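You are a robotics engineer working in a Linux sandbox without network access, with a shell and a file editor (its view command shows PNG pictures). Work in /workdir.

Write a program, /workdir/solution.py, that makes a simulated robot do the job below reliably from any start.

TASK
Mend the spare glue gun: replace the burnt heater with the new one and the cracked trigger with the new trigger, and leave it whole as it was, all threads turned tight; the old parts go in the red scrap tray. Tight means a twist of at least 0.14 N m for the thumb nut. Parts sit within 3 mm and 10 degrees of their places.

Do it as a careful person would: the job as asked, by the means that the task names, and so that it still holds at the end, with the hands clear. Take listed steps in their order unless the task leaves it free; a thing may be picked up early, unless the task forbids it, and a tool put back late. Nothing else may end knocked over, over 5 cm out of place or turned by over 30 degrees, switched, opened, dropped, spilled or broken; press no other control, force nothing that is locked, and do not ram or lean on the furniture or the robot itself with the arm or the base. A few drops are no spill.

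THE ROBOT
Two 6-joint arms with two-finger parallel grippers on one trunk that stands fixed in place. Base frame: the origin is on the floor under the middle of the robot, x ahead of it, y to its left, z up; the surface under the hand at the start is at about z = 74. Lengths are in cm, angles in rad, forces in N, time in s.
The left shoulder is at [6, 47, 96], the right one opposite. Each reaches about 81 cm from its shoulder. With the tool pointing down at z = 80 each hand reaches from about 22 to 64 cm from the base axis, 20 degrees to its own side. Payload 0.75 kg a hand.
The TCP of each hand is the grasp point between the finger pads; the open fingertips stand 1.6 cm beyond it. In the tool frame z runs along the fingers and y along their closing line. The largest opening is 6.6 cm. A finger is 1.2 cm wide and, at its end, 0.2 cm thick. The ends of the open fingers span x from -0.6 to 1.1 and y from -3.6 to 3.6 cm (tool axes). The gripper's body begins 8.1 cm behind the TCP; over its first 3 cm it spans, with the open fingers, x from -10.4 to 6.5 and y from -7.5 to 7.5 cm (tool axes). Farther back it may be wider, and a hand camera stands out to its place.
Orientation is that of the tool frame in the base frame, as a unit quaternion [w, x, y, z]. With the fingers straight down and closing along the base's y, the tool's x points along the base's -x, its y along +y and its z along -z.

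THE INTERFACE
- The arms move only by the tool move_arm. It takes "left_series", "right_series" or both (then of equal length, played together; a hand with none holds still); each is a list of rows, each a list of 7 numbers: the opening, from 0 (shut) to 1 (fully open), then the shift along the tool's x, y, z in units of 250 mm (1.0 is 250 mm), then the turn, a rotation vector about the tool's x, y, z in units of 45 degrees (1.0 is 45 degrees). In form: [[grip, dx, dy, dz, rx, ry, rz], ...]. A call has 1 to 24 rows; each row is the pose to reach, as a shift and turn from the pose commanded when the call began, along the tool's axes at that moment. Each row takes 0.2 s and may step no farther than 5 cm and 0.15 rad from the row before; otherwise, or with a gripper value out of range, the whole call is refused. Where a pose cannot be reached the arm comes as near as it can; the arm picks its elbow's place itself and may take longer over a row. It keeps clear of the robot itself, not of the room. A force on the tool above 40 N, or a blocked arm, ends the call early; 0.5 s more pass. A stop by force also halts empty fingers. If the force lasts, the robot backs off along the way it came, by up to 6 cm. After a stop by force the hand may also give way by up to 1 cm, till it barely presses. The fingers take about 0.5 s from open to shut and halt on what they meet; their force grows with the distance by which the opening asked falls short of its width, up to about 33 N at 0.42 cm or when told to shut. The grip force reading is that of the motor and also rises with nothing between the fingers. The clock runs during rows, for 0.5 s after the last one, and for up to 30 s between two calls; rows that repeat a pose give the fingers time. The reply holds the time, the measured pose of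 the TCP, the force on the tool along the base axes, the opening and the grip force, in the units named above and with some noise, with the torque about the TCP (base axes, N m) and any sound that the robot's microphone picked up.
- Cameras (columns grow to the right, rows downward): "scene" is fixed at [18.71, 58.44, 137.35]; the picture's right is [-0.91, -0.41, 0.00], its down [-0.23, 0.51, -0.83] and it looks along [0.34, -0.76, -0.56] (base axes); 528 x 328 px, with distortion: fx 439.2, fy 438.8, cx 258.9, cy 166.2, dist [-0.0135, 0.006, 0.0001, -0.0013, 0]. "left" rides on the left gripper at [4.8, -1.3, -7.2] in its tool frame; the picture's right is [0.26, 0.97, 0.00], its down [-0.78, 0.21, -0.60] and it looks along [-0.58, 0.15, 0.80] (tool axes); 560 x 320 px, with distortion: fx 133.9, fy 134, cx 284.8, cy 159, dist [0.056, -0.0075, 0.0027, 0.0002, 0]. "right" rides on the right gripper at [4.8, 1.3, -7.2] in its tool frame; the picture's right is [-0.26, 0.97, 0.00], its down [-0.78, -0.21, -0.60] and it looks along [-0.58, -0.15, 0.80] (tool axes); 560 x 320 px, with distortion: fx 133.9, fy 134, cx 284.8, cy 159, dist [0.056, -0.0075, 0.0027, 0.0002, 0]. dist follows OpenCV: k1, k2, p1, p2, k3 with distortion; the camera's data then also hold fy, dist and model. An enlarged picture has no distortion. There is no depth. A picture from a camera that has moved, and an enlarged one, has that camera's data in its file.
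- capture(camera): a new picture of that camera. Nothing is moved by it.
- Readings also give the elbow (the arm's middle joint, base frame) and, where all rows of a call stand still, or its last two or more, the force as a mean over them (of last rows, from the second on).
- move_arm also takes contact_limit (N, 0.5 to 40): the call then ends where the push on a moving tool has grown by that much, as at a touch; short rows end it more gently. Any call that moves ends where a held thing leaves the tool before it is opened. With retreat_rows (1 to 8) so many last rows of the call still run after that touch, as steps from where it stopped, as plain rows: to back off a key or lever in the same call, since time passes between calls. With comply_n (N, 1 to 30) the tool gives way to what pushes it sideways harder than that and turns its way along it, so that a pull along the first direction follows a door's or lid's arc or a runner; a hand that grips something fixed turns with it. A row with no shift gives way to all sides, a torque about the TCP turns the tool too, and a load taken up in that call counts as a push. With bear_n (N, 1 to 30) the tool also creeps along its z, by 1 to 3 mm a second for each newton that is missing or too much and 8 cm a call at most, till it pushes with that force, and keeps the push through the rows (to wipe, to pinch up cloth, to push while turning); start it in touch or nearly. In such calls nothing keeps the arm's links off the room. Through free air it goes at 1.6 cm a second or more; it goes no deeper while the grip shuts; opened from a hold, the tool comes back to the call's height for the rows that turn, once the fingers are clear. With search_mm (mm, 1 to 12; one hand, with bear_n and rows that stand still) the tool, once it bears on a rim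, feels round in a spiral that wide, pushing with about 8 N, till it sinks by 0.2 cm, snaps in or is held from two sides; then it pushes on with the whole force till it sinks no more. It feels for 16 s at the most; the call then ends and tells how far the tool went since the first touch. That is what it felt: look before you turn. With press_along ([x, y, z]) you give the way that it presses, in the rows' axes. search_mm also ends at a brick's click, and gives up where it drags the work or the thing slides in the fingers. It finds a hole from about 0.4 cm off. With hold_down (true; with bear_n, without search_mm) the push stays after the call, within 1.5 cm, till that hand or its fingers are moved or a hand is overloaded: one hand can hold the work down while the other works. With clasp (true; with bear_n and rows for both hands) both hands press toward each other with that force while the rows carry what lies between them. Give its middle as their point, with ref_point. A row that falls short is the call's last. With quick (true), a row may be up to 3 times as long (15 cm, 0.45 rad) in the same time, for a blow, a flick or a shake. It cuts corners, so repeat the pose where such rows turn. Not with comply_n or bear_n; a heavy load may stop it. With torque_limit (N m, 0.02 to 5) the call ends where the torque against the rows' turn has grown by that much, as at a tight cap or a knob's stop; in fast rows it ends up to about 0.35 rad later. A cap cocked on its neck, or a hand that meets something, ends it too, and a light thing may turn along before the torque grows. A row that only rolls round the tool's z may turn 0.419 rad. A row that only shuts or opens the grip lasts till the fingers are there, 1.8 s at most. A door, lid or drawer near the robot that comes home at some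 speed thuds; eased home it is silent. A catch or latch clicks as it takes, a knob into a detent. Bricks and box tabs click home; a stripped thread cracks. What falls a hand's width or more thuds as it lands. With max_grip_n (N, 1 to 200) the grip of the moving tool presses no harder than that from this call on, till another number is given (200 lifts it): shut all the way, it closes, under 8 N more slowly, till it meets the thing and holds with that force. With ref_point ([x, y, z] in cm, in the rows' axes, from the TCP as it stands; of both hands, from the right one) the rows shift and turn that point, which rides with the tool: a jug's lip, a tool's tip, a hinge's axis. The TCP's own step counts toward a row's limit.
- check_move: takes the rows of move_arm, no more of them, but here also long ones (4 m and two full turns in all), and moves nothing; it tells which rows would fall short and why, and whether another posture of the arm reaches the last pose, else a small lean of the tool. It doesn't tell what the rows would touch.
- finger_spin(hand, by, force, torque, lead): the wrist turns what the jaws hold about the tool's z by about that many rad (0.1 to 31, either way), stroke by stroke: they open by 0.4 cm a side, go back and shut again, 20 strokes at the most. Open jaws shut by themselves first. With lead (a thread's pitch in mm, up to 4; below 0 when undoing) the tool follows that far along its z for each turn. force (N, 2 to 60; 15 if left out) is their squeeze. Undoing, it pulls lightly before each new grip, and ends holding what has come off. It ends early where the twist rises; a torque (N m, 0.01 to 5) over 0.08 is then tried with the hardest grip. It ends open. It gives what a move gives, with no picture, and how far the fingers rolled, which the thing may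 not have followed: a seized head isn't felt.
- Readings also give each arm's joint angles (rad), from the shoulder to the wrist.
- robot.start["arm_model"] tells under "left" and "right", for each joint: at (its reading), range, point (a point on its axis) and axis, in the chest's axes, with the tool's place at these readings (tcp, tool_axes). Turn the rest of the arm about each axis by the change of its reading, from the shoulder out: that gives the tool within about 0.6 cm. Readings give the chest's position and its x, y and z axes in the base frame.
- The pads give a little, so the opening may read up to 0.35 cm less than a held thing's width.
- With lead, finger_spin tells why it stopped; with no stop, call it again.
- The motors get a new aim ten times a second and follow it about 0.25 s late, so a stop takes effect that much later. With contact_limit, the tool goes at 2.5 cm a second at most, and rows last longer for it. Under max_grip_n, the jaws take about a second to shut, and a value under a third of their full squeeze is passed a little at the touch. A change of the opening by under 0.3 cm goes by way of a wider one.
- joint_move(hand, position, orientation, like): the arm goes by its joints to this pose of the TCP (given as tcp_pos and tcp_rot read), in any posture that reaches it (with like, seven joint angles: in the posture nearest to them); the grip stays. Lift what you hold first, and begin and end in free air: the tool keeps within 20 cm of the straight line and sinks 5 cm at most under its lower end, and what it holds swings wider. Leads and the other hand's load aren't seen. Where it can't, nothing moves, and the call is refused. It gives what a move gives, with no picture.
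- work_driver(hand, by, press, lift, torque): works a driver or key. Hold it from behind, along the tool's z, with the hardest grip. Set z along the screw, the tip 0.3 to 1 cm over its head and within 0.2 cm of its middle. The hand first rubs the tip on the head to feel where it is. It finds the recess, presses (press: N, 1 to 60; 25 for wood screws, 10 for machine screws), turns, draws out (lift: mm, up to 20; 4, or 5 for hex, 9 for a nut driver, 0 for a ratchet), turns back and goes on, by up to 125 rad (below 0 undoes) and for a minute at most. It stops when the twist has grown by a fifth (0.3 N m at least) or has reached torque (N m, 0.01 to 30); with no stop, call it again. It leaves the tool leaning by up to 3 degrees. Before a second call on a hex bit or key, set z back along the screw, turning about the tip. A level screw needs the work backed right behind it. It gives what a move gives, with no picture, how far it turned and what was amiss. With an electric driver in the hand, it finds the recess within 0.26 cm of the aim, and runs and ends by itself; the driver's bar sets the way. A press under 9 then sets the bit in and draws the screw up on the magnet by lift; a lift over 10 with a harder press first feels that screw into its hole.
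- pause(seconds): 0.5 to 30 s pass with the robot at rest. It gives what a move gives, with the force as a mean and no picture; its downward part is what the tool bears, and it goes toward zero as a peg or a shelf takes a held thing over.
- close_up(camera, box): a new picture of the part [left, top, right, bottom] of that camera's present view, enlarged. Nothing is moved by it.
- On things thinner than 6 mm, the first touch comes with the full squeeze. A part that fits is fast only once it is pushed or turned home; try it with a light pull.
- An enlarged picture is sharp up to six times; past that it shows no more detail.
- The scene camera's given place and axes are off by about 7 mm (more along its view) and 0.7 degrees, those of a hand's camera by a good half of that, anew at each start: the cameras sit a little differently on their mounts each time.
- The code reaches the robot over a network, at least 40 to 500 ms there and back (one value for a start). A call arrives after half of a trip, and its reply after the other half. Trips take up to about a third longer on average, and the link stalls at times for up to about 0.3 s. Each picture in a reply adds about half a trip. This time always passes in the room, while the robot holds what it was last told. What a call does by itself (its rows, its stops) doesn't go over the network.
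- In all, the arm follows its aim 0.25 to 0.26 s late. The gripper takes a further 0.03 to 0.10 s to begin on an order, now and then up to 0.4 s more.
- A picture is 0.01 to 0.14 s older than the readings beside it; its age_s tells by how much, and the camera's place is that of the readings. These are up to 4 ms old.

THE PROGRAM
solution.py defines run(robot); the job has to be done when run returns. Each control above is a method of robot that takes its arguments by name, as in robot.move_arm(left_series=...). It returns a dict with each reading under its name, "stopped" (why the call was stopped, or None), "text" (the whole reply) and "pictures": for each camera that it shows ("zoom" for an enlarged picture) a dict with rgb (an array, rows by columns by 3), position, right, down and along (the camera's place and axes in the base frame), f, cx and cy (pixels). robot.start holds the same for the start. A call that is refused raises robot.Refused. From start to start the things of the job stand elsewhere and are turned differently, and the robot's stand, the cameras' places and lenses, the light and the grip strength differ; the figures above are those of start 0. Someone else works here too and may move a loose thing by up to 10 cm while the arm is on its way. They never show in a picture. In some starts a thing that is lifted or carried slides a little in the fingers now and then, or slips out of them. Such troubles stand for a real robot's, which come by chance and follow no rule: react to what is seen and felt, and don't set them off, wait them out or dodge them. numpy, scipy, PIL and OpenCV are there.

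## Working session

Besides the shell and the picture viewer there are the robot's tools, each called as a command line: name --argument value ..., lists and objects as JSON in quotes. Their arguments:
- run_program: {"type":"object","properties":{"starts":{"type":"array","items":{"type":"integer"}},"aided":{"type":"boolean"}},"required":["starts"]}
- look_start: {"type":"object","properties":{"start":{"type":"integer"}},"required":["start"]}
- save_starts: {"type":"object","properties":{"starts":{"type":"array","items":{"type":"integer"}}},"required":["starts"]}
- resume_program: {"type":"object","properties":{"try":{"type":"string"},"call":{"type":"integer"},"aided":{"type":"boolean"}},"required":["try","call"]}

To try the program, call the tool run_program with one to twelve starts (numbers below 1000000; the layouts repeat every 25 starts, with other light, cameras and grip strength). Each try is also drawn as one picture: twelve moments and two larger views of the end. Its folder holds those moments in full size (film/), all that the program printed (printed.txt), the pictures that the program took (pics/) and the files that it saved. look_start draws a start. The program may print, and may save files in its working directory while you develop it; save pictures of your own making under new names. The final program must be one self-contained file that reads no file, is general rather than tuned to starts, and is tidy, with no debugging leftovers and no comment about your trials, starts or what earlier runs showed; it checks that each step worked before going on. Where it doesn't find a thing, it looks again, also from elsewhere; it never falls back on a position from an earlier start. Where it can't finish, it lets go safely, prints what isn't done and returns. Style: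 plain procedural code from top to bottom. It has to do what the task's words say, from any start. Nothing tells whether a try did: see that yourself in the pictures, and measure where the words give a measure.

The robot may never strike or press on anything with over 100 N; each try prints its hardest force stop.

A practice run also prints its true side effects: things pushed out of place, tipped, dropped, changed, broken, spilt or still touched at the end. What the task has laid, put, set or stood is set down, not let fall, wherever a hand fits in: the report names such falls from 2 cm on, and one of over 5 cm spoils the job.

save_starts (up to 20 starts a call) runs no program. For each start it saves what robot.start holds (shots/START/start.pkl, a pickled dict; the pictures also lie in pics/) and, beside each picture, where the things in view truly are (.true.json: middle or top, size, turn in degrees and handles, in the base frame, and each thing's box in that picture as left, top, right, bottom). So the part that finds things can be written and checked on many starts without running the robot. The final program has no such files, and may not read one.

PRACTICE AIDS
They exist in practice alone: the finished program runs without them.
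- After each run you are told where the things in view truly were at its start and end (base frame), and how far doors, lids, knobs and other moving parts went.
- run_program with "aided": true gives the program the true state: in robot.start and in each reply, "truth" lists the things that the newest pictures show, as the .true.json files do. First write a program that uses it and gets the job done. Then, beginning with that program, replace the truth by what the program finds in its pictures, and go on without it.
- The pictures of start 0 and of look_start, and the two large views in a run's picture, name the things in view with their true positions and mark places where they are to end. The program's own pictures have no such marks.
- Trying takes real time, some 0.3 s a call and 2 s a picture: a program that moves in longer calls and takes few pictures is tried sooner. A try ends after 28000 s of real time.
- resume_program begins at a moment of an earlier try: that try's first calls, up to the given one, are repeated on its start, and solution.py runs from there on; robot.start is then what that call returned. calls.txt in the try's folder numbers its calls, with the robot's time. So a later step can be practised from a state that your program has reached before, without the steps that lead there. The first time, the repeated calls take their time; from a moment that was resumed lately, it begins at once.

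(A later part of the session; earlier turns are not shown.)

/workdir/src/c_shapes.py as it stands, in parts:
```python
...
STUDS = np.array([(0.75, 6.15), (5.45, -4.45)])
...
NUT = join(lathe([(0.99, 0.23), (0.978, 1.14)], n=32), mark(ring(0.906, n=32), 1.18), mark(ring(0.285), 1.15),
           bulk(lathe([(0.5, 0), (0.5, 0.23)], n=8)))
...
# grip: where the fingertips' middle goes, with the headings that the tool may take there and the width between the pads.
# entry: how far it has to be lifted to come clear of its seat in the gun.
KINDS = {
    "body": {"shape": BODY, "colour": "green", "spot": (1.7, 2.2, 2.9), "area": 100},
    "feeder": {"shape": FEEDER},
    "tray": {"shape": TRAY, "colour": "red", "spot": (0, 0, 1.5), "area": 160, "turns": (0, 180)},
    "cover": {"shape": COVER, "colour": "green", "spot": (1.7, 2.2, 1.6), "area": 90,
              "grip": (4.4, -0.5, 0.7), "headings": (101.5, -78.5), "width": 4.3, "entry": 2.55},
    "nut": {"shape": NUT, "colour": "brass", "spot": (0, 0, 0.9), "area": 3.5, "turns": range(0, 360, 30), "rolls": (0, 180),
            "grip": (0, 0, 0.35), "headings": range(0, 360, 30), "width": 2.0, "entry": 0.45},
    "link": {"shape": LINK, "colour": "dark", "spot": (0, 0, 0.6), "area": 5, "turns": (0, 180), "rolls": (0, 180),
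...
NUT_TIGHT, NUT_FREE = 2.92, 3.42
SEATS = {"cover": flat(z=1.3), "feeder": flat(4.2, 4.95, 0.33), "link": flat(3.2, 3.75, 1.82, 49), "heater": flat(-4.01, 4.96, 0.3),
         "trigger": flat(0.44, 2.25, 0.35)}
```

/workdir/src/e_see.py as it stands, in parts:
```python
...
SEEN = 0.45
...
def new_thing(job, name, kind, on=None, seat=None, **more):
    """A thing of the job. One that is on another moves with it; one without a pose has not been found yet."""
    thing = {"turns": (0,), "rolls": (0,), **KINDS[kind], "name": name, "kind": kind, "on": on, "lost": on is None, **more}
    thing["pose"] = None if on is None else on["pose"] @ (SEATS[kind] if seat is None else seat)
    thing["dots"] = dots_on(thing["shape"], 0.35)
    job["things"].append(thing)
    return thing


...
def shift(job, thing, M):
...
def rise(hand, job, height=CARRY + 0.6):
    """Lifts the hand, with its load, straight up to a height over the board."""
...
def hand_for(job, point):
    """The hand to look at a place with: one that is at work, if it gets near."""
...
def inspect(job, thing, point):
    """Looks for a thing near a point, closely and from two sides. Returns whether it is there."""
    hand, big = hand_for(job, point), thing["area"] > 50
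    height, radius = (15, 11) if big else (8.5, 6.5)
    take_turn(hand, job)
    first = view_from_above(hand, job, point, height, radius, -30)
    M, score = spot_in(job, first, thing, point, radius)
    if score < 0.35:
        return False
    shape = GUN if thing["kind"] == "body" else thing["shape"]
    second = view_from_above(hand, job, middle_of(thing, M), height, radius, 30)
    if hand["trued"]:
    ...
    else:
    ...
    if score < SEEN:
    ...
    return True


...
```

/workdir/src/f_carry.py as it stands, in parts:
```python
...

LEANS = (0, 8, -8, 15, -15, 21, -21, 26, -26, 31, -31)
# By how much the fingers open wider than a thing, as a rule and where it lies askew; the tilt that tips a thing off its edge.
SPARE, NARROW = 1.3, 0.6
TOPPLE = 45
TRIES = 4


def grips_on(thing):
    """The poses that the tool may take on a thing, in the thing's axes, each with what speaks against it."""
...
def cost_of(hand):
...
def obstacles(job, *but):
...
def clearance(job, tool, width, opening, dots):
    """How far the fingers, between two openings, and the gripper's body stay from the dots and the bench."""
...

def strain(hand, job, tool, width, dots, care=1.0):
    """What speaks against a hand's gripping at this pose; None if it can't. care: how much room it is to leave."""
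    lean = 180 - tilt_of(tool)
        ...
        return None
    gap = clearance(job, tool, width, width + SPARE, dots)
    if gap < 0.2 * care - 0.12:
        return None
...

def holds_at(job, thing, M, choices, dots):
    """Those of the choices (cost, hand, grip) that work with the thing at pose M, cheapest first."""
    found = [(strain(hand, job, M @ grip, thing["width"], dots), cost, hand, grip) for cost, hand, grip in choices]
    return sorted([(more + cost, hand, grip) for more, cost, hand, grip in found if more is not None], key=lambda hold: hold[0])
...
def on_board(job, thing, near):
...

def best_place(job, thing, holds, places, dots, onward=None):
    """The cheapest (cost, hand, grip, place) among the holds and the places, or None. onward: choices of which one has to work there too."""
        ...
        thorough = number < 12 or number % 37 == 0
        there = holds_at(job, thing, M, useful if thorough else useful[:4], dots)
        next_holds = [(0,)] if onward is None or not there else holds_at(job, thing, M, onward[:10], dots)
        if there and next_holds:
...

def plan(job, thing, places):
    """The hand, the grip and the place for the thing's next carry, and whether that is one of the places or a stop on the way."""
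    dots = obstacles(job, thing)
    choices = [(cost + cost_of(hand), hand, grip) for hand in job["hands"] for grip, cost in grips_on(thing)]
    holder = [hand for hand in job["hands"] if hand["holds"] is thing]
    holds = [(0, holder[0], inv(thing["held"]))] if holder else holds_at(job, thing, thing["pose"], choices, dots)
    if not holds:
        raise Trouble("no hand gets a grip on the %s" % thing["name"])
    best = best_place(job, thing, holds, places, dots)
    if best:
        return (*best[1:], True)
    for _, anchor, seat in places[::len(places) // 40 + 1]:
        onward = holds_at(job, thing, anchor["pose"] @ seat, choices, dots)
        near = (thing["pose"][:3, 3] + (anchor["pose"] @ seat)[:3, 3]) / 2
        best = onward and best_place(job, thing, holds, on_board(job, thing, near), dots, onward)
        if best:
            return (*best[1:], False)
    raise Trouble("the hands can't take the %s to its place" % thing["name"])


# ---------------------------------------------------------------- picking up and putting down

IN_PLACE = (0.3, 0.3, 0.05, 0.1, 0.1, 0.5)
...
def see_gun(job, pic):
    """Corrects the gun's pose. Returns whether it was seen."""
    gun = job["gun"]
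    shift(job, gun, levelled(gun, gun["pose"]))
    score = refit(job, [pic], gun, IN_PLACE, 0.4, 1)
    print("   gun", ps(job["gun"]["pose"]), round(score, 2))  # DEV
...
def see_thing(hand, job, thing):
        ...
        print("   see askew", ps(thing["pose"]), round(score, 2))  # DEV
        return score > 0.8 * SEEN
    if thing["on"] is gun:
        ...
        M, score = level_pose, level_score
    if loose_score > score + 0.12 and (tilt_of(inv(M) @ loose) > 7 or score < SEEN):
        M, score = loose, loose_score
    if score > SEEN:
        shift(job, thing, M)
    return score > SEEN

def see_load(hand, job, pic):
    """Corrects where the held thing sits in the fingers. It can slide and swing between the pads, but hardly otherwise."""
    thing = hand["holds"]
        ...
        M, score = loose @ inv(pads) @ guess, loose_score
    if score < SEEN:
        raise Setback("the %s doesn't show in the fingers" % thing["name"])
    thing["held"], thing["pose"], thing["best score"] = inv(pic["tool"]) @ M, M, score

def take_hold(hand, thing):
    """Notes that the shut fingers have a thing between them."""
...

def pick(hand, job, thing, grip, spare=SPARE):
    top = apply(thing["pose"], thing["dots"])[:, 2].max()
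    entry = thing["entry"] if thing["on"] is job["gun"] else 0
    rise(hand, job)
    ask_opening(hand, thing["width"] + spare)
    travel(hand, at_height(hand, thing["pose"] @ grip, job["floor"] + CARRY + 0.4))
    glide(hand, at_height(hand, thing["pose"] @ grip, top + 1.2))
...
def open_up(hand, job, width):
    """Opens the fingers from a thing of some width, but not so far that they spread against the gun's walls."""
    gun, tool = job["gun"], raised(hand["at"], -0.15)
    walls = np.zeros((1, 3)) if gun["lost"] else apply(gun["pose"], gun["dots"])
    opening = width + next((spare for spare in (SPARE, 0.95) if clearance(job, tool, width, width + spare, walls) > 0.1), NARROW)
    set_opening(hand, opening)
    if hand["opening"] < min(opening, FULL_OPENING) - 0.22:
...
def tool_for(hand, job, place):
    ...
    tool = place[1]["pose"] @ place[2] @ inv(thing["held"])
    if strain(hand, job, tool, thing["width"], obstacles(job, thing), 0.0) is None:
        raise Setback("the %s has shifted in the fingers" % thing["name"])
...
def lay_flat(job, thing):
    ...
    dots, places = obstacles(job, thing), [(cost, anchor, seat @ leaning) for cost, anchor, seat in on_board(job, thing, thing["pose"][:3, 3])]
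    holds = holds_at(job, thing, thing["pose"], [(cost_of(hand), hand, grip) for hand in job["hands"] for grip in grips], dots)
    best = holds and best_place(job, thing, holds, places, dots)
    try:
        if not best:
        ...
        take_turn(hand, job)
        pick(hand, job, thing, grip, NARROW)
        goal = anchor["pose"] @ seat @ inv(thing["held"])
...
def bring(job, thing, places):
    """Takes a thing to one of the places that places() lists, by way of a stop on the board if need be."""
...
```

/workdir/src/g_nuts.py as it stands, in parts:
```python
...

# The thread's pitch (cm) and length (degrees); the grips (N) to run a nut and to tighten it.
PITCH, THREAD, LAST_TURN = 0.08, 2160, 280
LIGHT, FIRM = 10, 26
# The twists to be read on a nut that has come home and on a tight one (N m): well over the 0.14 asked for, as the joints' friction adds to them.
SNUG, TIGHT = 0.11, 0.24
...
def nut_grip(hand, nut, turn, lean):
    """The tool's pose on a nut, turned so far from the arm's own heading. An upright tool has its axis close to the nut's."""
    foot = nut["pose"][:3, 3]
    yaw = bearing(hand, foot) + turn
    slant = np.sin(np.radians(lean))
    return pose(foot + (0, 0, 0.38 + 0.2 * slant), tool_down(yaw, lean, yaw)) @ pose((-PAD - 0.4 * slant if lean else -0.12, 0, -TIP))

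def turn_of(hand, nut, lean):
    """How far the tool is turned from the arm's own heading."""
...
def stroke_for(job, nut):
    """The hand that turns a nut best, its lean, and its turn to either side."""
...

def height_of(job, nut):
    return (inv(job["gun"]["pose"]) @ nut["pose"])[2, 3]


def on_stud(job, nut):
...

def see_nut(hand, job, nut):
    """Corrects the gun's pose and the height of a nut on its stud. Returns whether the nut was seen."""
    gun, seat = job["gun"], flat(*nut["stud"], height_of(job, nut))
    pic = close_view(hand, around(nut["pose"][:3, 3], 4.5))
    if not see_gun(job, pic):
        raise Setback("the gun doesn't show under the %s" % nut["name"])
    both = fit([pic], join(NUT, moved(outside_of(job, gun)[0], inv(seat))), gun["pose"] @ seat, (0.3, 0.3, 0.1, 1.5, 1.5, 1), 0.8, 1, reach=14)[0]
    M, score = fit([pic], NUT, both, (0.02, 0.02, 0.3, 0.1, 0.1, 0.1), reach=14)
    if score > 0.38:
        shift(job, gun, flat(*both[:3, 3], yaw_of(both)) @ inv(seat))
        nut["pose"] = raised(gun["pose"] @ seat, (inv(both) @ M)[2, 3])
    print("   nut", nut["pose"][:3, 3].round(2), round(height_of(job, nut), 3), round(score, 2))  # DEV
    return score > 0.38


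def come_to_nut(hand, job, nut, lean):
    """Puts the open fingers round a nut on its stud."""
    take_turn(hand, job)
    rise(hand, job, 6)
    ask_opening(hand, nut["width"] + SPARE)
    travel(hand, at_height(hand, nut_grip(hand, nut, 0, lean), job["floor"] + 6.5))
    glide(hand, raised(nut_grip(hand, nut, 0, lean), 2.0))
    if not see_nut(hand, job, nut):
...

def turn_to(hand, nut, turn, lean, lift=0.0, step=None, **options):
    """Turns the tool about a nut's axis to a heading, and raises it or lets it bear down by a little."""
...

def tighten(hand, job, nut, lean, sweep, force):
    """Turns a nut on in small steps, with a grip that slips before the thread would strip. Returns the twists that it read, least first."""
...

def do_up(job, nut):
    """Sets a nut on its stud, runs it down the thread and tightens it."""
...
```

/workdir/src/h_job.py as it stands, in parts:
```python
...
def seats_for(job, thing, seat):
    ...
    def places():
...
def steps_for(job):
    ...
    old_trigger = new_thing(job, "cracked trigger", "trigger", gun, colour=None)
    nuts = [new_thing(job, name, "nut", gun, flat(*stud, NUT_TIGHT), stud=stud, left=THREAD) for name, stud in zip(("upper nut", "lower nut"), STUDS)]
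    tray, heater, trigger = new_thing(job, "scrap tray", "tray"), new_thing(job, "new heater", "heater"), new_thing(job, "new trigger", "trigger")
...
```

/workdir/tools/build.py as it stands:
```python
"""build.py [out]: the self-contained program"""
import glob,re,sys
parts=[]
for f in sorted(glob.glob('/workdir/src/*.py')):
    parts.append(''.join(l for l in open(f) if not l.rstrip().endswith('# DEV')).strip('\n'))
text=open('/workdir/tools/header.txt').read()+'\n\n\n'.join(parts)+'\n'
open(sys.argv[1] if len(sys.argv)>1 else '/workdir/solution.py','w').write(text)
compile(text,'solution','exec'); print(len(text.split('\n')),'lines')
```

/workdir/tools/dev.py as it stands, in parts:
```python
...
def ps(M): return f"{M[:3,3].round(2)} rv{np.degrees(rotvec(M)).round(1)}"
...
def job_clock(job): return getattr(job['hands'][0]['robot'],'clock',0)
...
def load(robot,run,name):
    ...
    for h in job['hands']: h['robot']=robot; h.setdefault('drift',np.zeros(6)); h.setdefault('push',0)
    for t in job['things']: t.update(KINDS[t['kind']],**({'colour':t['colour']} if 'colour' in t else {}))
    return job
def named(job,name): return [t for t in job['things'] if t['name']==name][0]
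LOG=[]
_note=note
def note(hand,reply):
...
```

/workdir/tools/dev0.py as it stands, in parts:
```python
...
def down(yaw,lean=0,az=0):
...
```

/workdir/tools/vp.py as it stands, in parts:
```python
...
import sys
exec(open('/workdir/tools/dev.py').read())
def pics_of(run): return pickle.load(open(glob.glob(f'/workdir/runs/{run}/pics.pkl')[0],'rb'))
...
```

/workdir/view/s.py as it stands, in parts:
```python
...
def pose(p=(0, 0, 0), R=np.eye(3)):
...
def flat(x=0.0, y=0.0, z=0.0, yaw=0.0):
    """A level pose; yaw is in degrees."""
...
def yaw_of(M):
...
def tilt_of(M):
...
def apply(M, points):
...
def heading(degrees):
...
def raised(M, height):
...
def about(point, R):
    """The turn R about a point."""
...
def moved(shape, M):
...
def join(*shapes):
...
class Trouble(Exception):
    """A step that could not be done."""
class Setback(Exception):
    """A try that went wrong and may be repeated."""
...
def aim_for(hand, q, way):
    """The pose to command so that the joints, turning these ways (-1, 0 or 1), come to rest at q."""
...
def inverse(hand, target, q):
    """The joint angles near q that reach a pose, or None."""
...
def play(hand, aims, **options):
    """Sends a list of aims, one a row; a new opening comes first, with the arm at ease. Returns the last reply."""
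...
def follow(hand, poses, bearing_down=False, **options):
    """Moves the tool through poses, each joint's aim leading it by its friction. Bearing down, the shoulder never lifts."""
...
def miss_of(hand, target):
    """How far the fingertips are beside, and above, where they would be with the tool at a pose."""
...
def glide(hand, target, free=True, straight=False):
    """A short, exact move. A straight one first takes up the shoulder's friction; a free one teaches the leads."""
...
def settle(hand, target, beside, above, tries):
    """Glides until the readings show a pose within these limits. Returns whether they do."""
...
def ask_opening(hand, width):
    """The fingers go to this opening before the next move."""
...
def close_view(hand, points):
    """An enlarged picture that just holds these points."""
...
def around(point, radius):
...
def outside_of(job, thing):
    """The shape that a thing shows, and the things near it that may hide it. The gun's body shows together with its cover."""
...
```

```bash
cd /workdir; cat > tools/t_x.py <<'E'
__name__='t'; exec(open('/workdir/tools/vp.py').read())
class R: pass
for run in ('038_start205','038_start200','038_start201','038_start207'):
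  P=pics_of(run); job=load(R(),run,'12'); gun=job['gun']
  for k,p in enumerate(P):
    if 1.6<p['opening']<2.05 and abs(p['tool'][2,3]-gun['pose'][2,3]-5.7)<1.2 and p['n']<330:
        tips=apply(inv(gun['pose'])@p['tool'],(0,0,TIP)); d=norm(STUDS-tips[:2],axis=1)
        if d.min()>1.2: continue
        seat=flat(*STUDS[d.argmin()],NUT_FREE); shape=moved(outside_of(job,gun)[0],inv(seat))
        out=[]
        for up in (0,0.5):
            M,s=fit([p],shape,raised(gun['pose']@seat,up),(0.3,0.3,0.5,3,3,1.5),0.4,1,[],14)
            out.append((ps(inv(gun['pose']@seat)@M),round(s,2)))
        print(run[-3:],k,p['n'],tips.round(2),out)
E
python3 tools/t_x.py
```

```text
Traceback (most recent call last):
  File "/workdir/tools/t_x.py", line 6, in <module>
    if 1.6<p['opening']<2.05 and abs(p['tool'][2,3]-gun['pose'][2,3]-5.7)<1.2 and p['n']<330:
                                                                                  ~^^^^^
KeyError: 'n'
```

```bash
cd /workdir; sed -i "s/ and p\['n'\]<330/ and k<110/; s/p\['n'\],//" tools/t_x.py; python3 tools/t_x.py
```

```text
205 41 [0.33 6.27 3.73] [('[-0.01  0.15  0.19] rv[-0.2  0.4  0.5]', 0.7), ('[-0.    0.15  0.19] rv[-0.2  0.4  0.5]', 0.7)]
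205 42 [0.59 6.05 4.48] [('[-0.03  0.19  0.04] rv[ 1.3 -1.  -0.5]', 0.27), ('[ 0.2  -0.06  0.93] rv[1.8 3.2 0.5]', 0.72)]
205 52 [0.39 6.15 4.33] [('[-0.07 -0.04  0.32] rv[ 2.  -0.6  0.1]', 0.67), ('[-0.01 -0.01  0.27] rv[ 1.1 -0.1  0.2]', 0.68)]
205 53 [0.49 6.21 4.96] [('[-0.01  0.03  0.18] rv[-0.1  0.4  0.4]', 0.73), ('[-0.    0.03  0.19] rv[-0.   0.3  0.4]', 0.74)]
205 54 [0.54 6.16 5.05] [('[ 0.02 -0.    0.16] rv[-0.   0.3  0.4]', 0.77), ('[ 0.04 -0.    0.17] rv[0.  0.3 0.4]', 0.76)]
205 66 [ 5.58 -4.38  3.97] [('[ 0.16  0.05 -0.03] rv[ 0.6  0.1 -0.2]', 0.83), ('[ 0.15  0.07 -0.01] rv[ 0.4 -0.  -0.2]', 0.83)]
205 67 [ 5.67 -4.46  4.42] [('[ 0.19  0.03 -0.15] rv[ 0.1  0.3 -0. ]', 0.81), ('[ 0.21 -0.1  -0.12] rv[ 0.1 -0.3 -0. ]', 0.79)]
205 68 [ 5.63 -4.36  4.78] [('[ 0.15  0.01 -0.08] rv[ 0.3  0.4 -0.1]', 0.8), ('[ 0.14  0.02 -0.06] rv[ 0.3 -0.3 -0.1]', 0.81)]
200 44 [0.42 5.96 4.03] [('[0.08 0.01 0.12] rv[-0.6  0.1  0.5]', 0.76), ('[0.11 0.01 0.13] rv[-0.6  0.   0.5]', 0.76)]
200 45 [0.5  5.95 4.7 ] [('[ 0.05 -0.    0.13] rv[-0.  -0.2  0.6]', 0.78), ('[0.06 0.   0.14] rv[-0.  -0.2  0.6]', 0.78)]
200 46 [0.43 6.01 5.05] [('[0.06 0.01 0.13] rv[-0.5  0.   0.6]', 0.79), ('[0.09 0.02 0.13] rv[-0.7  0.1  0.5]', 0.79)]
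200 58 [ 5.52 -4.56  3.96] [('[ 0.03  0.06 -0.  ] rv[ 0.1  0.4 -0.3]', 0.85), ('[0.02 0.07 0.01] rv[-0.   0.1 -0.3]', 0.84)]
200 59 [ 5.67 -4.46  4.53] [('[0.   0.09 0.  ] rv[ 0.1  0.4 -0.2]', 0.85), ('[-0.    0.11  0.02] rv[-0.2  0.1 -0.2]', 0.84)]
200 60 [ 5.77 -4.51  4.55] [('[ 0.06  0.09 -0.03] rv[-0.2  0.2 -0.2]', 0.86), ('[ 0.05  0.11 -0.01] rv[-0.4 -0.1 -0.2]', 0.86)]
200 61 [ 5.65 -4.41  5.2 ] [('[ 0.11  0.06 -0.05] rv[-0.2  1.1 -0.1]', 0.81), ('[ 0.1   0.06 -0.05] rv[-0.   0.5 -0.1]', 0.8)]
200 97 [0.67 5.75 5.01] [('[-0.29 -0.01  0.03] rv[ 0.  -0.   0.9]', 0.71), ('[-0.3   0.04  0.16] rv[-0.2 -0.9  1.3]', 0.73)]
200 98 [0.93 5.9  4.81] [('[-0.28  0.01 -0.07] rv[-0.1 -0.   1.1]', 0.72), ('[-0.28  0.04  0.04] rv[-0.2 -0.8  1.2]', 0.71)]
200 99 [0.88 5.93 4.77] [('[-0.36 -0.01  0.06] rv[-0.1  0.2  1.2]', 0.71), ('[-0.36  0.    0.07] rv[-0.2  0.2  1.2]', 0.71)]
201 37 [0.38 6.22 3.71] [('[-0.25  0.16  0.26] rv[-0.1 -0.4  0.5]', 0.69), ('[-0.13  0.17  0.36] rv[-0.2 -0.8  0.4]', 0.69)]
201 38 [0.17 6.28 4.72] [('[-0.23  0.17  0.08] rv[-0.8  0.1  0.9]', 0.74), ('[-0.2   0.18  0.1 ] rv[-0.8  0.1  0.8]', 0.74)]
201 39 [0.36 6.07 4.84] [('[-0.2   0.18  0.22] rv[-0.6 -0.   0.9]', 0.72), ('[0.   0.2  0.43] rv[-0.7 -0.8  0.8]', 0.71)]
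201 51 [ 5.55 -4.47  3.89] [('[ 0.11 -0.05 -0.06] rv[ 0.3  0.1 -0.5]', 0.85), ('[ 0.1  -0.03 -0.05] rv[ 0.2  0.  -0.5]', 0.86)]
201 52 [ 5.68 -4.52  4.47] [('[ 0.13 -0.03 -0.04] rv[-0.1  0.5 -0.3]', 0.83), ('[ 0.12  0.02 -0.01] rv[-0.6  0.1 -0.2]', 0.82)]
201 53 [ 5.54 -4.51  4.68] [('[ 0.12 -0.07 -0.06] rv[ 0.4  0.6 -0.4]', 0.82), ('[ 0.1  -0.04 -0.04] rv[ 0.2 -0.2 -0.4]', 0.82)]
201 97 [0.87 5.99 4.93] [('[-0.32  0.09  0.07] rv[-0.7 -0.3  1.2]', 0.72), ('[-0.32  0.09  0.07] rv[-0.7 -0.3  1.2]', 0.72)]
201 98 [0.81 5.99 4.63] [('[-0.37  0.13  0.13] rv[-0.5 -0.6  1.2]', 0.72), ('[-0.37  0.14  0.19] rv[-0.5 -0.9  1.2]', 0.73)]
207 38 [0.39 6.09 4.19] [('[-0.01  0.1   0.21] rv[-0.1  0.   0.7]', 0.78), ('[0.01 0.1  0.23] rv[ 0.  -0.1  0.6]', 0.77)]
207 39 [0.4  6.05 4.76] [('[-0.06  0.13  0.18] rv[-0.  -0.   0.6]', 0.78), ('[-0.03  0.13  0.26] rv[ 0.6 -0.4  0.5]', 0.81)]
207 52 [ 5.4  -4.29  4.15] [('[-0.01  0.08 -0.08] rv[ 0.8  0.9 -0.1]', 0.84), ('[-0.01  0.1  -0.07] rv[ 0.7  0.6 -0.1]', 0.84)]
207 53 [ 5.41 -4.26  5.01] [('[ 0.02  0.15 -0.1 ] rv[ 0.6  0.6 -0. ]', 0.8), ('[ 0.02  0.16 -0.1 ] rv[0.5 0.7 0. ]', 0.8)]
207 91 [0.88 5.97 5.21] [('[-0.22  0.09  0.21] rv[-0.2 -0.9  0.9]', 0.69), ('[-0.22  0.09  0.24] rv[-0.3 -1.   0.9]', 0.7)]
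207 92 [0.89 6.06 4.88] [('[-0.25  0.11  0.1 ] rv[ 0.1 -0.1  0.8]', 0.7), ('[-0.26  0.14  0.23] rv[-0.1 -1.   0.9]', 0.71)]
```

```bash
cd /workdir; cp -r src src_bak_0840; python3 - <<'E'
import re
def sub(f,a,b,n=1):
    s=open(f).read(); assert s.count(a)>=1,(f,a); assert n!=1 or s.count(a)==1,(f,a,s.count(a)); open(f,'w').write(s.replace(a,b))
g='src/g_nuts.py'
sub(g,'''# The thread's pitch (cm) and length (degrees); the grips (N) to run a nut and to tighten it.
PITCH, THREAD, LAST_TURN = 0.08, 2160, 280
''','''# The thread's pitch (cm); its length, the part of it that is turned in small steps, and the turn lost in a stroke (degrees).
PITCH, THREAD, LAST_TURN, SLACK = 0.08, 2160, 280, 10
# The grips (N) to start a nut on its thread and to turn it.
''')
sub(g,'''    """The tool's pose on a nut, turned so far from the arm's own heading. An upright tool has its axis close to the nut's."""
    foot = nut["pose"][:3, 3]
''','''    """The tool's pose on a nut, turned so far from the arm's own heading.

    An upright tool has its axis close to the nut's. A nut that stands off the cover is gripped lower down."""
    foot = nut["pose"][:3, 3] - (0, 0, np.clip(nut["height"] - NUT_TIGHT - 0.05, 0, 0.15))
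''')
sub(g,'''def height_of(job, nut):
    return (inv(job["gun"]["pose"]) @ nut["pose"])[2, 3]
''','''def thread_left(nut):
    """How far a nut is from its tight place, going by its height (degrees)."""
    return (nut["height"] - nut["tight"]) / PITCH * 360
''')
s=open(g).read()
a=s.index('def see_nut'); b=s.index('def come_to_nut')
s=s[:a]+'''def see_nut(hand, job, nut):
    """Corrects the gun's pose and the height of a nut on its stud. Returns whether the nut was seen."""
    gun, seat, only_height = job["gun"], flat(*nut["stud"], nut["height"]), (0.02, 0.02, 0.3, 0.1, 0.1, 0.1)
    pic = close_view(hand, around(nut["pose"][:3, 3], 4.5))
    if not see_gun(job, pic):
        raise Setback("the gun doesn't show under the %s" % nut["name"])
    guess = gun["pose"] @ seat
    M, score = fit([pic], NUT, guess, only_height, reach=14)
    if score < 0.5:
        both = fit([pic], join(NUT, moved(outside_of(job, gun)[0], inv(seat))), guess, (0.3, 0.3, 0.1, 1.5, 1.5, 1), 0.8, 1, reach=14)[0]
        other, other_score = fit([pic], NUT, both, only_height, reach=14)
        if other_score > max(score + 0.12, nut["seen"]):
            shift(job, gun, flat(*both[:3, 3], yaw_of(both)) @ inv(seat))
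            guess, M, score = both, other, other_score
    if score > nut["seen"]:
        nut["height"] += (inv(guess) @ M)[2, 3]
        nut["pose"] = gun["pose"] @ flat(*nut["stud"], nut["height"])
    print("   nut", nut["pose"][:3, 3].round(2), round(nut["height"], 3), round(score, 2))  # DEV
    return score > nut["seen"]


'''+s[b:]
a=s.index('def turn_to'); b=s.index('def tighten')
s=s[:a]+'''def turn_to(hand, nut, turn, lean, lift=0.0, **options):
    """Turns the tool about a nut's axis to a heading, and raises it or lets it bear down by a little."""
    angle = turn - turn_of(hand, nut, lean)
    count = int(abs(angle) / (7.9 if lean else 23.2)) + 1
    shares = np.arange(1, count + 1) / count
    if lean:
        arc = [raised(about(nut["pose"][:3, 3], rot([0, 0, np.radians(angle * s)])) @ hand["at"], lift * min(1, 4 * s)) for s in shares]
        return follow(hand, arc, bearing_down=lift <= 0, **options)
    hand["way"] = (np.arange(6) == 1) * (1 - np.sign(lift)) / 2
    aim = aim_for(hand, inverse(hand, raised(hand["at"], min(lift, 0)), hand["joints"]), hand["way"])
    return play(hand, [aim] * (lift <= 0) + [aim @ flat(yaw=-angle * s) for s in shares], **options)


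def stroke(hand, job, nut, first, last, lean, force, lift=0.0):
    """Takes a new grip on a nut at one heading and turns it to another. Returns how far the fingers turned."""
    ask_opening(hand, nut["width"] + SPARE)
    turn_to(hand, nut, first, lean, 0.1)
    seen = see_nut(hand, job, nut)
    grip = nut_grip(hand, nut, first, lean)
    if not settle(hand, grip, 0.2, 0.2, 0) and not settle(hand, grip, 0.13, 0.2, 3) and not settle(hand, grip, 0.35, 0.35, 2):
        raise Setback("the fingers don't get round the %s" % nut["name"])
    ask_opening(hand, 0)
    before = miss_of(hand, grip)  # DEV
    turn_to(hand, nut, last, lean, lift, max_grip_n=force)
    print("   stroke", np.round(before, 2), np.round(miss_of(hand, nut_grip(hand, nut, last, lean)), 2), hand["opening"], hand["push"], job_clock(job))  # DEV
    if hand["opening"] < 1.4:
        nut["lost"] = not seen
        raise Setback("the fingers missed the %s" % nut["name"])
    return turn_of(hand, nut, lean) - first


def comes_off(hand, job, nut, grip):
    """Lifts a nut, gripped at this pose of the tool, little by little. Where the gun comes along, puts both back and returns False."""
    gun, seat, spread = job["gun"], flat(*nut["stud"], NUT_FREE), (0.3, 0.3, 0.5, 3, 3, 1.5)
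    start, view = raised(grip, max(miss_of(hand, grip)[1], 0)), around(nut["pose"][:3, 3], 5)
    shape = moved(outside_of(job, gun)[0], inv(seat))
    before = fit([close_view(hand, view)], shape, gun["pose"] @ seat, spread, 0.4, 1, [(NUT, nut["pose"])], 14)[0]
    nut["pose"] = hand["at"] @ inv(start) @ flat(*before[:3, 3], yaw_of(before))
    take_hold(hand, nut)
    for height in np.arange(0.45, 2, 0.25):
        glide(hand, raised(start, height), free=False, straight=True)
        lift = miss_of(hand, start)[1]
        if lift > 0.35:
            pic = close_view(hand, view)
            fits = [fit([pic], shape, guess, spread, 0.4, 1, [(NUT, nut["pose"])], 14) for guess in (before, nut["pose"])]
            risen = max(fits, key=lambda t: t[1])[0][2, 3] - before[2, 3]
            print("   risen", round(risen, 2), "of", np.round(miss_of(hand, start), 2), [round(f[1], 2) for f in fits])  # DEV
            if risen > 0.5 * lift:
                break
            if lift > 0.7:
                return True
    glide(hand, grip, free=False, straight=True)
    hand["holds"], nut["on"], nut["pose"] = None, gun, gun["pose"] @ seat
    return False


def undo(job, nut):
    """Turns a nut off its stud and ends holding it. One that still clings is turned in a little and out again."""
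    hand, lean, sweep = stroke_for(job, nut)
    come_to_nut(hand, job, nut, lean)
    for _ in range(THREAD // sweep + 4):
        turned = stroke(hand, job, nut, -sweep, sweep, lean, FIRM)
        nut.setdefault("tight", nut["height"])
        nut["left"] = max(nut["left"], THREAD - thread_left(nut) - 600) - turned + SLACK
        print("   left", round(nut["left"]), round(THREAD - thread_left(nut)))  # DEV
        grip = nut_grip(hand, nut, sweep, lean)
        if nut["left"] < (50 if miss_of(hand, grip)[1] > 0.35 else -150):
            if comes_off(hand, job, nut, grip):
                return
            nut["left"] = 100 - sum(stroke(hand, job, nut, sweep, -sweep, lean, LIGHT) for _ in range(110 // sweep + 1))
    raise Trouble("the %s doesn't come off" % nut["name"])


'''+s[b:]
a=s.index('def do_up')
s=s[:a]+'''def run_down(hand, job, nut, lean, sweep):
    """Turns a nut down its thread, all but the last turn. A stroke counts from its beginning, so that none can overrun."""
    for _ in range(THREAD // sweep):
        if nut["left"] < LAST_TURN + 60:
            return
        half, caught = min(sweep, (nut["left"] - LAST_TURN) / 2), nut["height"] < nut["tight"] + 0.4
        nut["left"] -= 2 * half
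        stroke(hand, job, nut, half, -half, lean, FIRM if caught else LIGHT, 0.0 if caught else -0.2)
        nut["left"] = max(nut["left"] + SLACK / 2, thread_left(nut) - 2 * half - 400)
        print("   left", round(nut["left"]), round(thread_left(nut) - 2 * half))  # DEV
    raise Trouble("the %s doesn't take its thread" % nut["name"])


def do_up(job, nut):
    """Sets a nut on its stud, runs it down the thread and tightens it."""
    if not on_stud(job, nut):
        bring(job, nut, lambda: seats_for(job, nut, flat(*nut["stud"], NUT_FREE)))
        nut["left"], nut["height"] = THREAD, NUT_FREE
    hand, lean, sweep = stroke_for(job, nut)
    come_to_nut(hand, job, nut, lean)
    run_down(hand, job, nut, lean, sweep)
    force = FIRM
    for _ in range(14):
        twist = tighten(hand, job, nut, max(lean, 4), min(sweep, 60), force)[-2]
        print("   twist", twist, job_clock(job))  # DEV
        if twist >= TIGHT:
            open_up(hand, job, nut["width"])
            if see_nut(hand, job, nut) and nut["height"] < nut["tight"] + 0.2:
                return rise(hand, job, 6)
            raise Setback("the %s is tight but not home" % nut["name"])
        force = min(force + 2 * (twist > SNUG), 32)
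    raise Trouble("the %s doesn't get tight" % nut["name"])
'''
open(g,'w').write(s)
sub('src/h_job.py','stud=stud, left=THREAD)','stud=stud, height=NUT_TIGHT, left=THREAD)')
sub('src/h_job.py','''    nuts = [new_thing(job, name, "nut", gun, flat(*stud, NUT_TIGHT), stud=stud, height=NUT_TIGHT, left=THREAD) for name, stud in zip(("upper nut", "lower nut"), STUDS)]''','''    nuts = [new_thing(job, name, "nut", gun, flat(*stud, NUT_TIGHT), stud=stud, height=NUT_TIGHT, left=THREAD)
            for name, stud in zip(("upper nut", "lower nut"), STUDS)]''')
# thresholds per kind
sub('src/e_see.py','thing = {"turns": (0,), "rolls": (0,), **KINDS','thing = {"turns": (0,), "rolls": (0,), "seen": SEEN, **KINDS')
sub('src/c_shapes.py','''"grip": (0, 0, 0.35), "headings": range(0, 360, 30), "width": 2.0, "entry": 0.45},''','''"grip": (0, 0, 0.35), "headings": range(0, 360, 30), "width": 2.0, "entry": 0.45, "seen": 0.33},''')
sub('src/c_shapes.py','''# entry: how far it has to be lifted to come clear of its seat in the gun.''','''# entry: how far it has to be lifted to come clear of its seat in the gun. seen: the fit that will do for a thing with faint edges.''')
f='src/f_carry.py'
sub(f,'''        return score > 0.8 * SEEN''','''        return score > 0.8 * thing["seen"]''')
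sub(f,'''> 7 or score < SEEN):
        M, score = loose, loose_score
    if score > SEEN:
        shift(job, thing, M)
    return score > SEEN''','''> 7 or score < thing["seen"]):
        M, score = loose, loose_score
    if score > thing["seen"]:
        shift(job, thing, M)
    return score > thing["seen"]''')
sub(f,'''    """Corrects where the held thing sits in the fingers. It can slide and swing between the pads, but hardly otherwise."""''','''    """Corrects where the held thing sits in the fingers, if it shows. It can slide and swing between the pads, but hardly otherwise."""''')
sub(f,'''    if score < SEEN:
        raise Setback("the %s doesn't show in the fingers" % thing["name"])
    thing["held"], thing["pose"], thing["best score"] = inv(pic["tool"]) @ M, M, score''','''    if score > 0.8 * thing["seen"]:
        thing["held"], thing["pose"], thing["best score"] = inv(pic["tool"]) @ M, M, max(score, 0.6)''')
# care
sub(f,'''LEANS = (0, 8, -8, 15, -15, 21, -21, 26, -26, 31, -31)
# By how much the fingers open wider than a thing, as a rule and where it lies askew; the tilt that tips a thing off its edge.''','''LEANS = (0, 8, -8, 15, -15, 21, -21, 26, -26, 31, -31, 36, -36)
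# By how much the fingers open wider than a thing, as a rule and where room is short; the tilt that tips a thing off its edge.''')
sub(f,'''    gap = clearance(job, tool, width, width + SPARE, dots)
''','''    gap = clearance(job, tool, width, width + (SPARE if care == 1 else NARROW), dots)
''')
sub(f,'''def holds_at(job, thing, M, choices, dots):''','''def holds_at(job, thing, M, choices, dots, care):''')
sub(f,'''thing["width"], dots), cost, hand, grip) for cost''','''thing["width"], dots, care), cost, hand, grip) for cost''')
sub(f,'''def strain(hand, job, tool, width, dots, care=1.0):''','''def strain(hand, job, tool, width, dots, care):''')
sub(f,'''def best_place(job, thing, holds, places, dots, onward=None):''','''def best_place(job, thing, holds, places, dots, care, onward=None):''')
sub(f,'''useful if thorough else useful[:4], dots)''','''useful if thorough else useful[:4], dots, care)''')
sub(f,'''onward[:10], dots)''','''onward[:10], dots, care)''')
s=open(f).read()
a=s.index('def plan('); b=s.index('# ---------------------------------------------------------------- picking')
s=s[:a]+'''def plan(job, thing, places):
    """The hand, the grip and the place for the thing's next carry, and whether that is one of the places or a stop on the way."""
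    dots = obstacles(job, thing)
    choices = [(cost + cost_of(hand), hand, grip) for hand in job["hands"] for grip, cost in grips_on(thing)]
    holder = [hand for hand in job["hands"] if hand["holds"] is thing]
    for care in CARES:
        holds = [(0, holder[0], inv(thing["held"]))] if holder else holds_at(job, thing, thing["pose"], choices, dots, care)
        if not holds:
            continue
        best = best_place(job, thing, holds, places, dots, care)
        if best:
            return (*best[1:], True)
        for _, anchor, seat in places[::len(places) // 40 + 1]:
            onward = holds_at(job, thing, anchor["pose"] @ seat, choices, dots, care)
            near = (thing["pose"][:3, 3] + (anchor["pose"] @ seat)[:3, 3]) / 2
            best = onward and best_place(job, thing, holds, on_board(job, thing, near), dots, care, onward)
            if best:
                return (*best[1:], False)
    raise Trouble("the hands can't take the %s to its place" % thing["name"])


'''+s[b:]
open(f,'w').write(s)
sub(f,'''TRIES = 4
''','''TRIES = 4
# How much room a grip leaves to the joints' ends and to other things: the usual share, and those to fall back on.
CARES = (1.0, 0.7, 0.3)
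''')
sub(f,'''    """What speaks against a hand's gripping at this pose; None if it can't. care: how much room it is to leave."""''','''    """What speaks against a hand's gripping at this pose; None if it can't."""''')
sub(f,'''    holds = holds_at(job, thing, thing["pose"], [(cost_of(hand), hand, grip) for hand in job["hands"] for grip in grips], dots)
    best = holds and best_place(job, thing, holds, places, dots)
''','''    choices, best = [(cost_of(hand), hand, grip) for hand in job["hands"] for grip in grips], None
    for care in CARES:
        holds = holds_at(job, thing, thing["pose"], choices, dots, care)
        best = best or holds and best_place(job, thing, holds, places, dots, care)
''')
sub(f,'''def pick(hand, job, thing, grip, spare=SPARE):
    top = apply(thing["pose"], thing["dots"])[:, 2].max()
    entry = thing["entry"] if thing["on"] is job["gun"] else 0
    rise(hand, job)
    ask_opening(hand, thing["width"] + spare)
''','''def opening_for(job, tool, width, dots):
    """How wide to open the fingers for a thing of some width, so that they don't spread against the dots."""
    return width + next((spare for spare in (SPARE, 0.95) if clearance(job, tool, width, width + spare, dots) > 0.07), NARROW)


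def pick(hand, job, thing, grip, opening=None):
    top = apply(thing["pose"], thing["dots"])[:, 2].max()
    entry = thing["entry"] if thing["on"] is job["gun"] else 0
    rise(hand, job)
    ask_opening(hand, opening or opening_for(job, thing["pose"] @ grip, thing["width"], obstacles(job, thing)))
''')
sub(f,'''pick(hand, job, thing, grip, NARROW)''','''pick(hand, job, thing, grip, thing["width"] + NARROW)''')
sub(f,'''    gun, tool = job["gun"], raised(hand["at"], -0.15)
    walls = np.zeros((1, 3)) if gun["lost"] else apply(gun["pose"], gun["dots"])
    opening = width + next((spare for spare in (SPARE, 0.95) if clearance(job, tool, width, width + spare, walls) > 0.1), NARROW)
''','''    gun = job["gun"]
    opening = opening_for(job, raised(hand["at"], -0.15), width, np.zeros((1, 3)) if gun["lost"] else apply(gun["pose"], gun["dots"]))
''')
sub(f,'''obstacles(job, thing), 0.0) is None''','''obstacles(job, thing), -0.2) is None''')
s=open('tools/dev.py').read()
s=s.replace("""    return job
def named""","""    for t in job['things']:
        t.setdefault('seen',SEEN)
        if t['kind']=='nut': t.setdefault('height',NUT_TIGHT if t['left']==THREAD else NUT_FREE)
    return job
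def named""")
open('tools/dev.py','w').write(s)
E
grep -n "height_of" src/*.py; cat > tools/t_link5.py <<'E'
__name__='t'; exec(open('/workdir/tools/vp.py').read())
class R: pass
job=load(R(),'038_start205','09')
link=named(job,'link'); t0=time.time()
near=apply(job["gun"]["pose"],(10,2,0))
h,g,p,a=plan(job,link,on_board(job,link,near)); print(h['name'],ps(link['pose']@g),180-tilt_of(link['pose']@g),ps(p[1]['pose']@p[2]),a,time.time()-t0)
link['pose']=p[1]['pose']@p[2]; link['on']=None
h,g,p,a=plan(job,link,seats_for(job,link,SEATS['link'])); print(h['name'],ps(link['pose']@g),180-tilt_of(link['pose']@g),ps(p[1]['pose']@p[2]),a,time.time()-t0)
for n in ('new heater','new trigger'):
    old=named(job,{'new heater':'burnt heater','new trigger':'cracked trigger'}[n]); old['lost']=True
    t=named(job,n)
    h,g,p,a=plan(job,t,seats_for(job,t,SEATS[t['kind']])); print(n,h['name'],ps(t['pose']@g),180-tilt_of(t['pose']@g),ps(p[1]['pose']@p[2]),a,time.time()-t0)
job=load(R(),'038_start206','12')
nut=named(job,'upper nut'); nut['on']=None; nut['pose']=pose((51.23,-5.81,74.91),rot(np.radians([4.6,8.9,1.5])))
print(ps(inv(job['gun']['pose'])@nut['pose']))
h,g,p,a=plan(job,nut,on_board(job,nut,near)); print(h['name'],ps(nut['pose']@g),180-tilt_of(nut['pose']@g),ps(p[1]['pose']@p[2]),a,time.time()-t0, clearance(job,nut['pose']@g,2,2.6,obstacles(job,nut)))
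E
python3 tools/t_link5.py
```

```text
right [52.98 -8.86 79.04] rv[ 58.7 155.   -7.6] 15.047217931328447 [ 58.48 -16.96  75.36] rv[ 0.  -0.1 29.5] True 0.23115968704223633
right [ 58.4  -17.    77.22] rv[-42.1 159.9   5.5] 15.093737118980698 [53.05 -8.91 77.17] rv[  0.1  -0.1 -41.5] True 0.32508134841918945
new heater right [ 60.96 -23.91  78.05] rv[-125.4  121.     8.8] 8.0 [ 57.81 -27.94  75.35] rv[   0.1   -0.  -120.5] False 5.347599744796753
new trigger right [ 48.87 -18.88  77.37] rv[-158.7  -76.5  -11.1] 8.0 [51.57 -6.14 75.7 ] rv[  0.1  -0.  -90.5] True 5.430323362350464
[-0.04  8.49 -0.17] rv[-3.5 10.6 92.1]
right [51.47 -5.98 76.98] rv[ -1.3 173.8   7.2] 7.726562015488895 [ 53.84 -15.09  75.08] rv[ 0.   0.  -0.9] True 5.71048378944397 0.14366384912475583
```

```bash
cd /workdir; python3 - <<'E'
def sub(f,a,b):
    s=open(f).read(); assert s.count(a)==1,(f,a,s.count(a)); open(f,'w').write(s.replace(a,b))
f='src/e_see.py'
sub(f,'''    hand, big = hand_for(job, point), thing["area"] > 50
''','''    hand, big, enough = hand_for(job, point), thing["area"] > 50, (SEEN + thing["seen"]) / 2
''')
sub(f,'''    if score < 0.35:
        return False''','''    if score < enough - 0.1:
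        return False''')
sub(f,'''    if score < SEEN:
        return False
    M = min''','''    if score < enough:
        return False
    M = min''')
E
python3 tools/build.py /tmp/sol.py && python3 -m py_compile /tmp/sol.py; cat solution.py; free -m
```

```text
1861 lines
exec(open('/workdir/tools/dev.py').read())
run=full
               total        used        free      shared  buff/cache   available
Mem:            3984         342        3347          13         519        3642
Swap:              0           0           0
```

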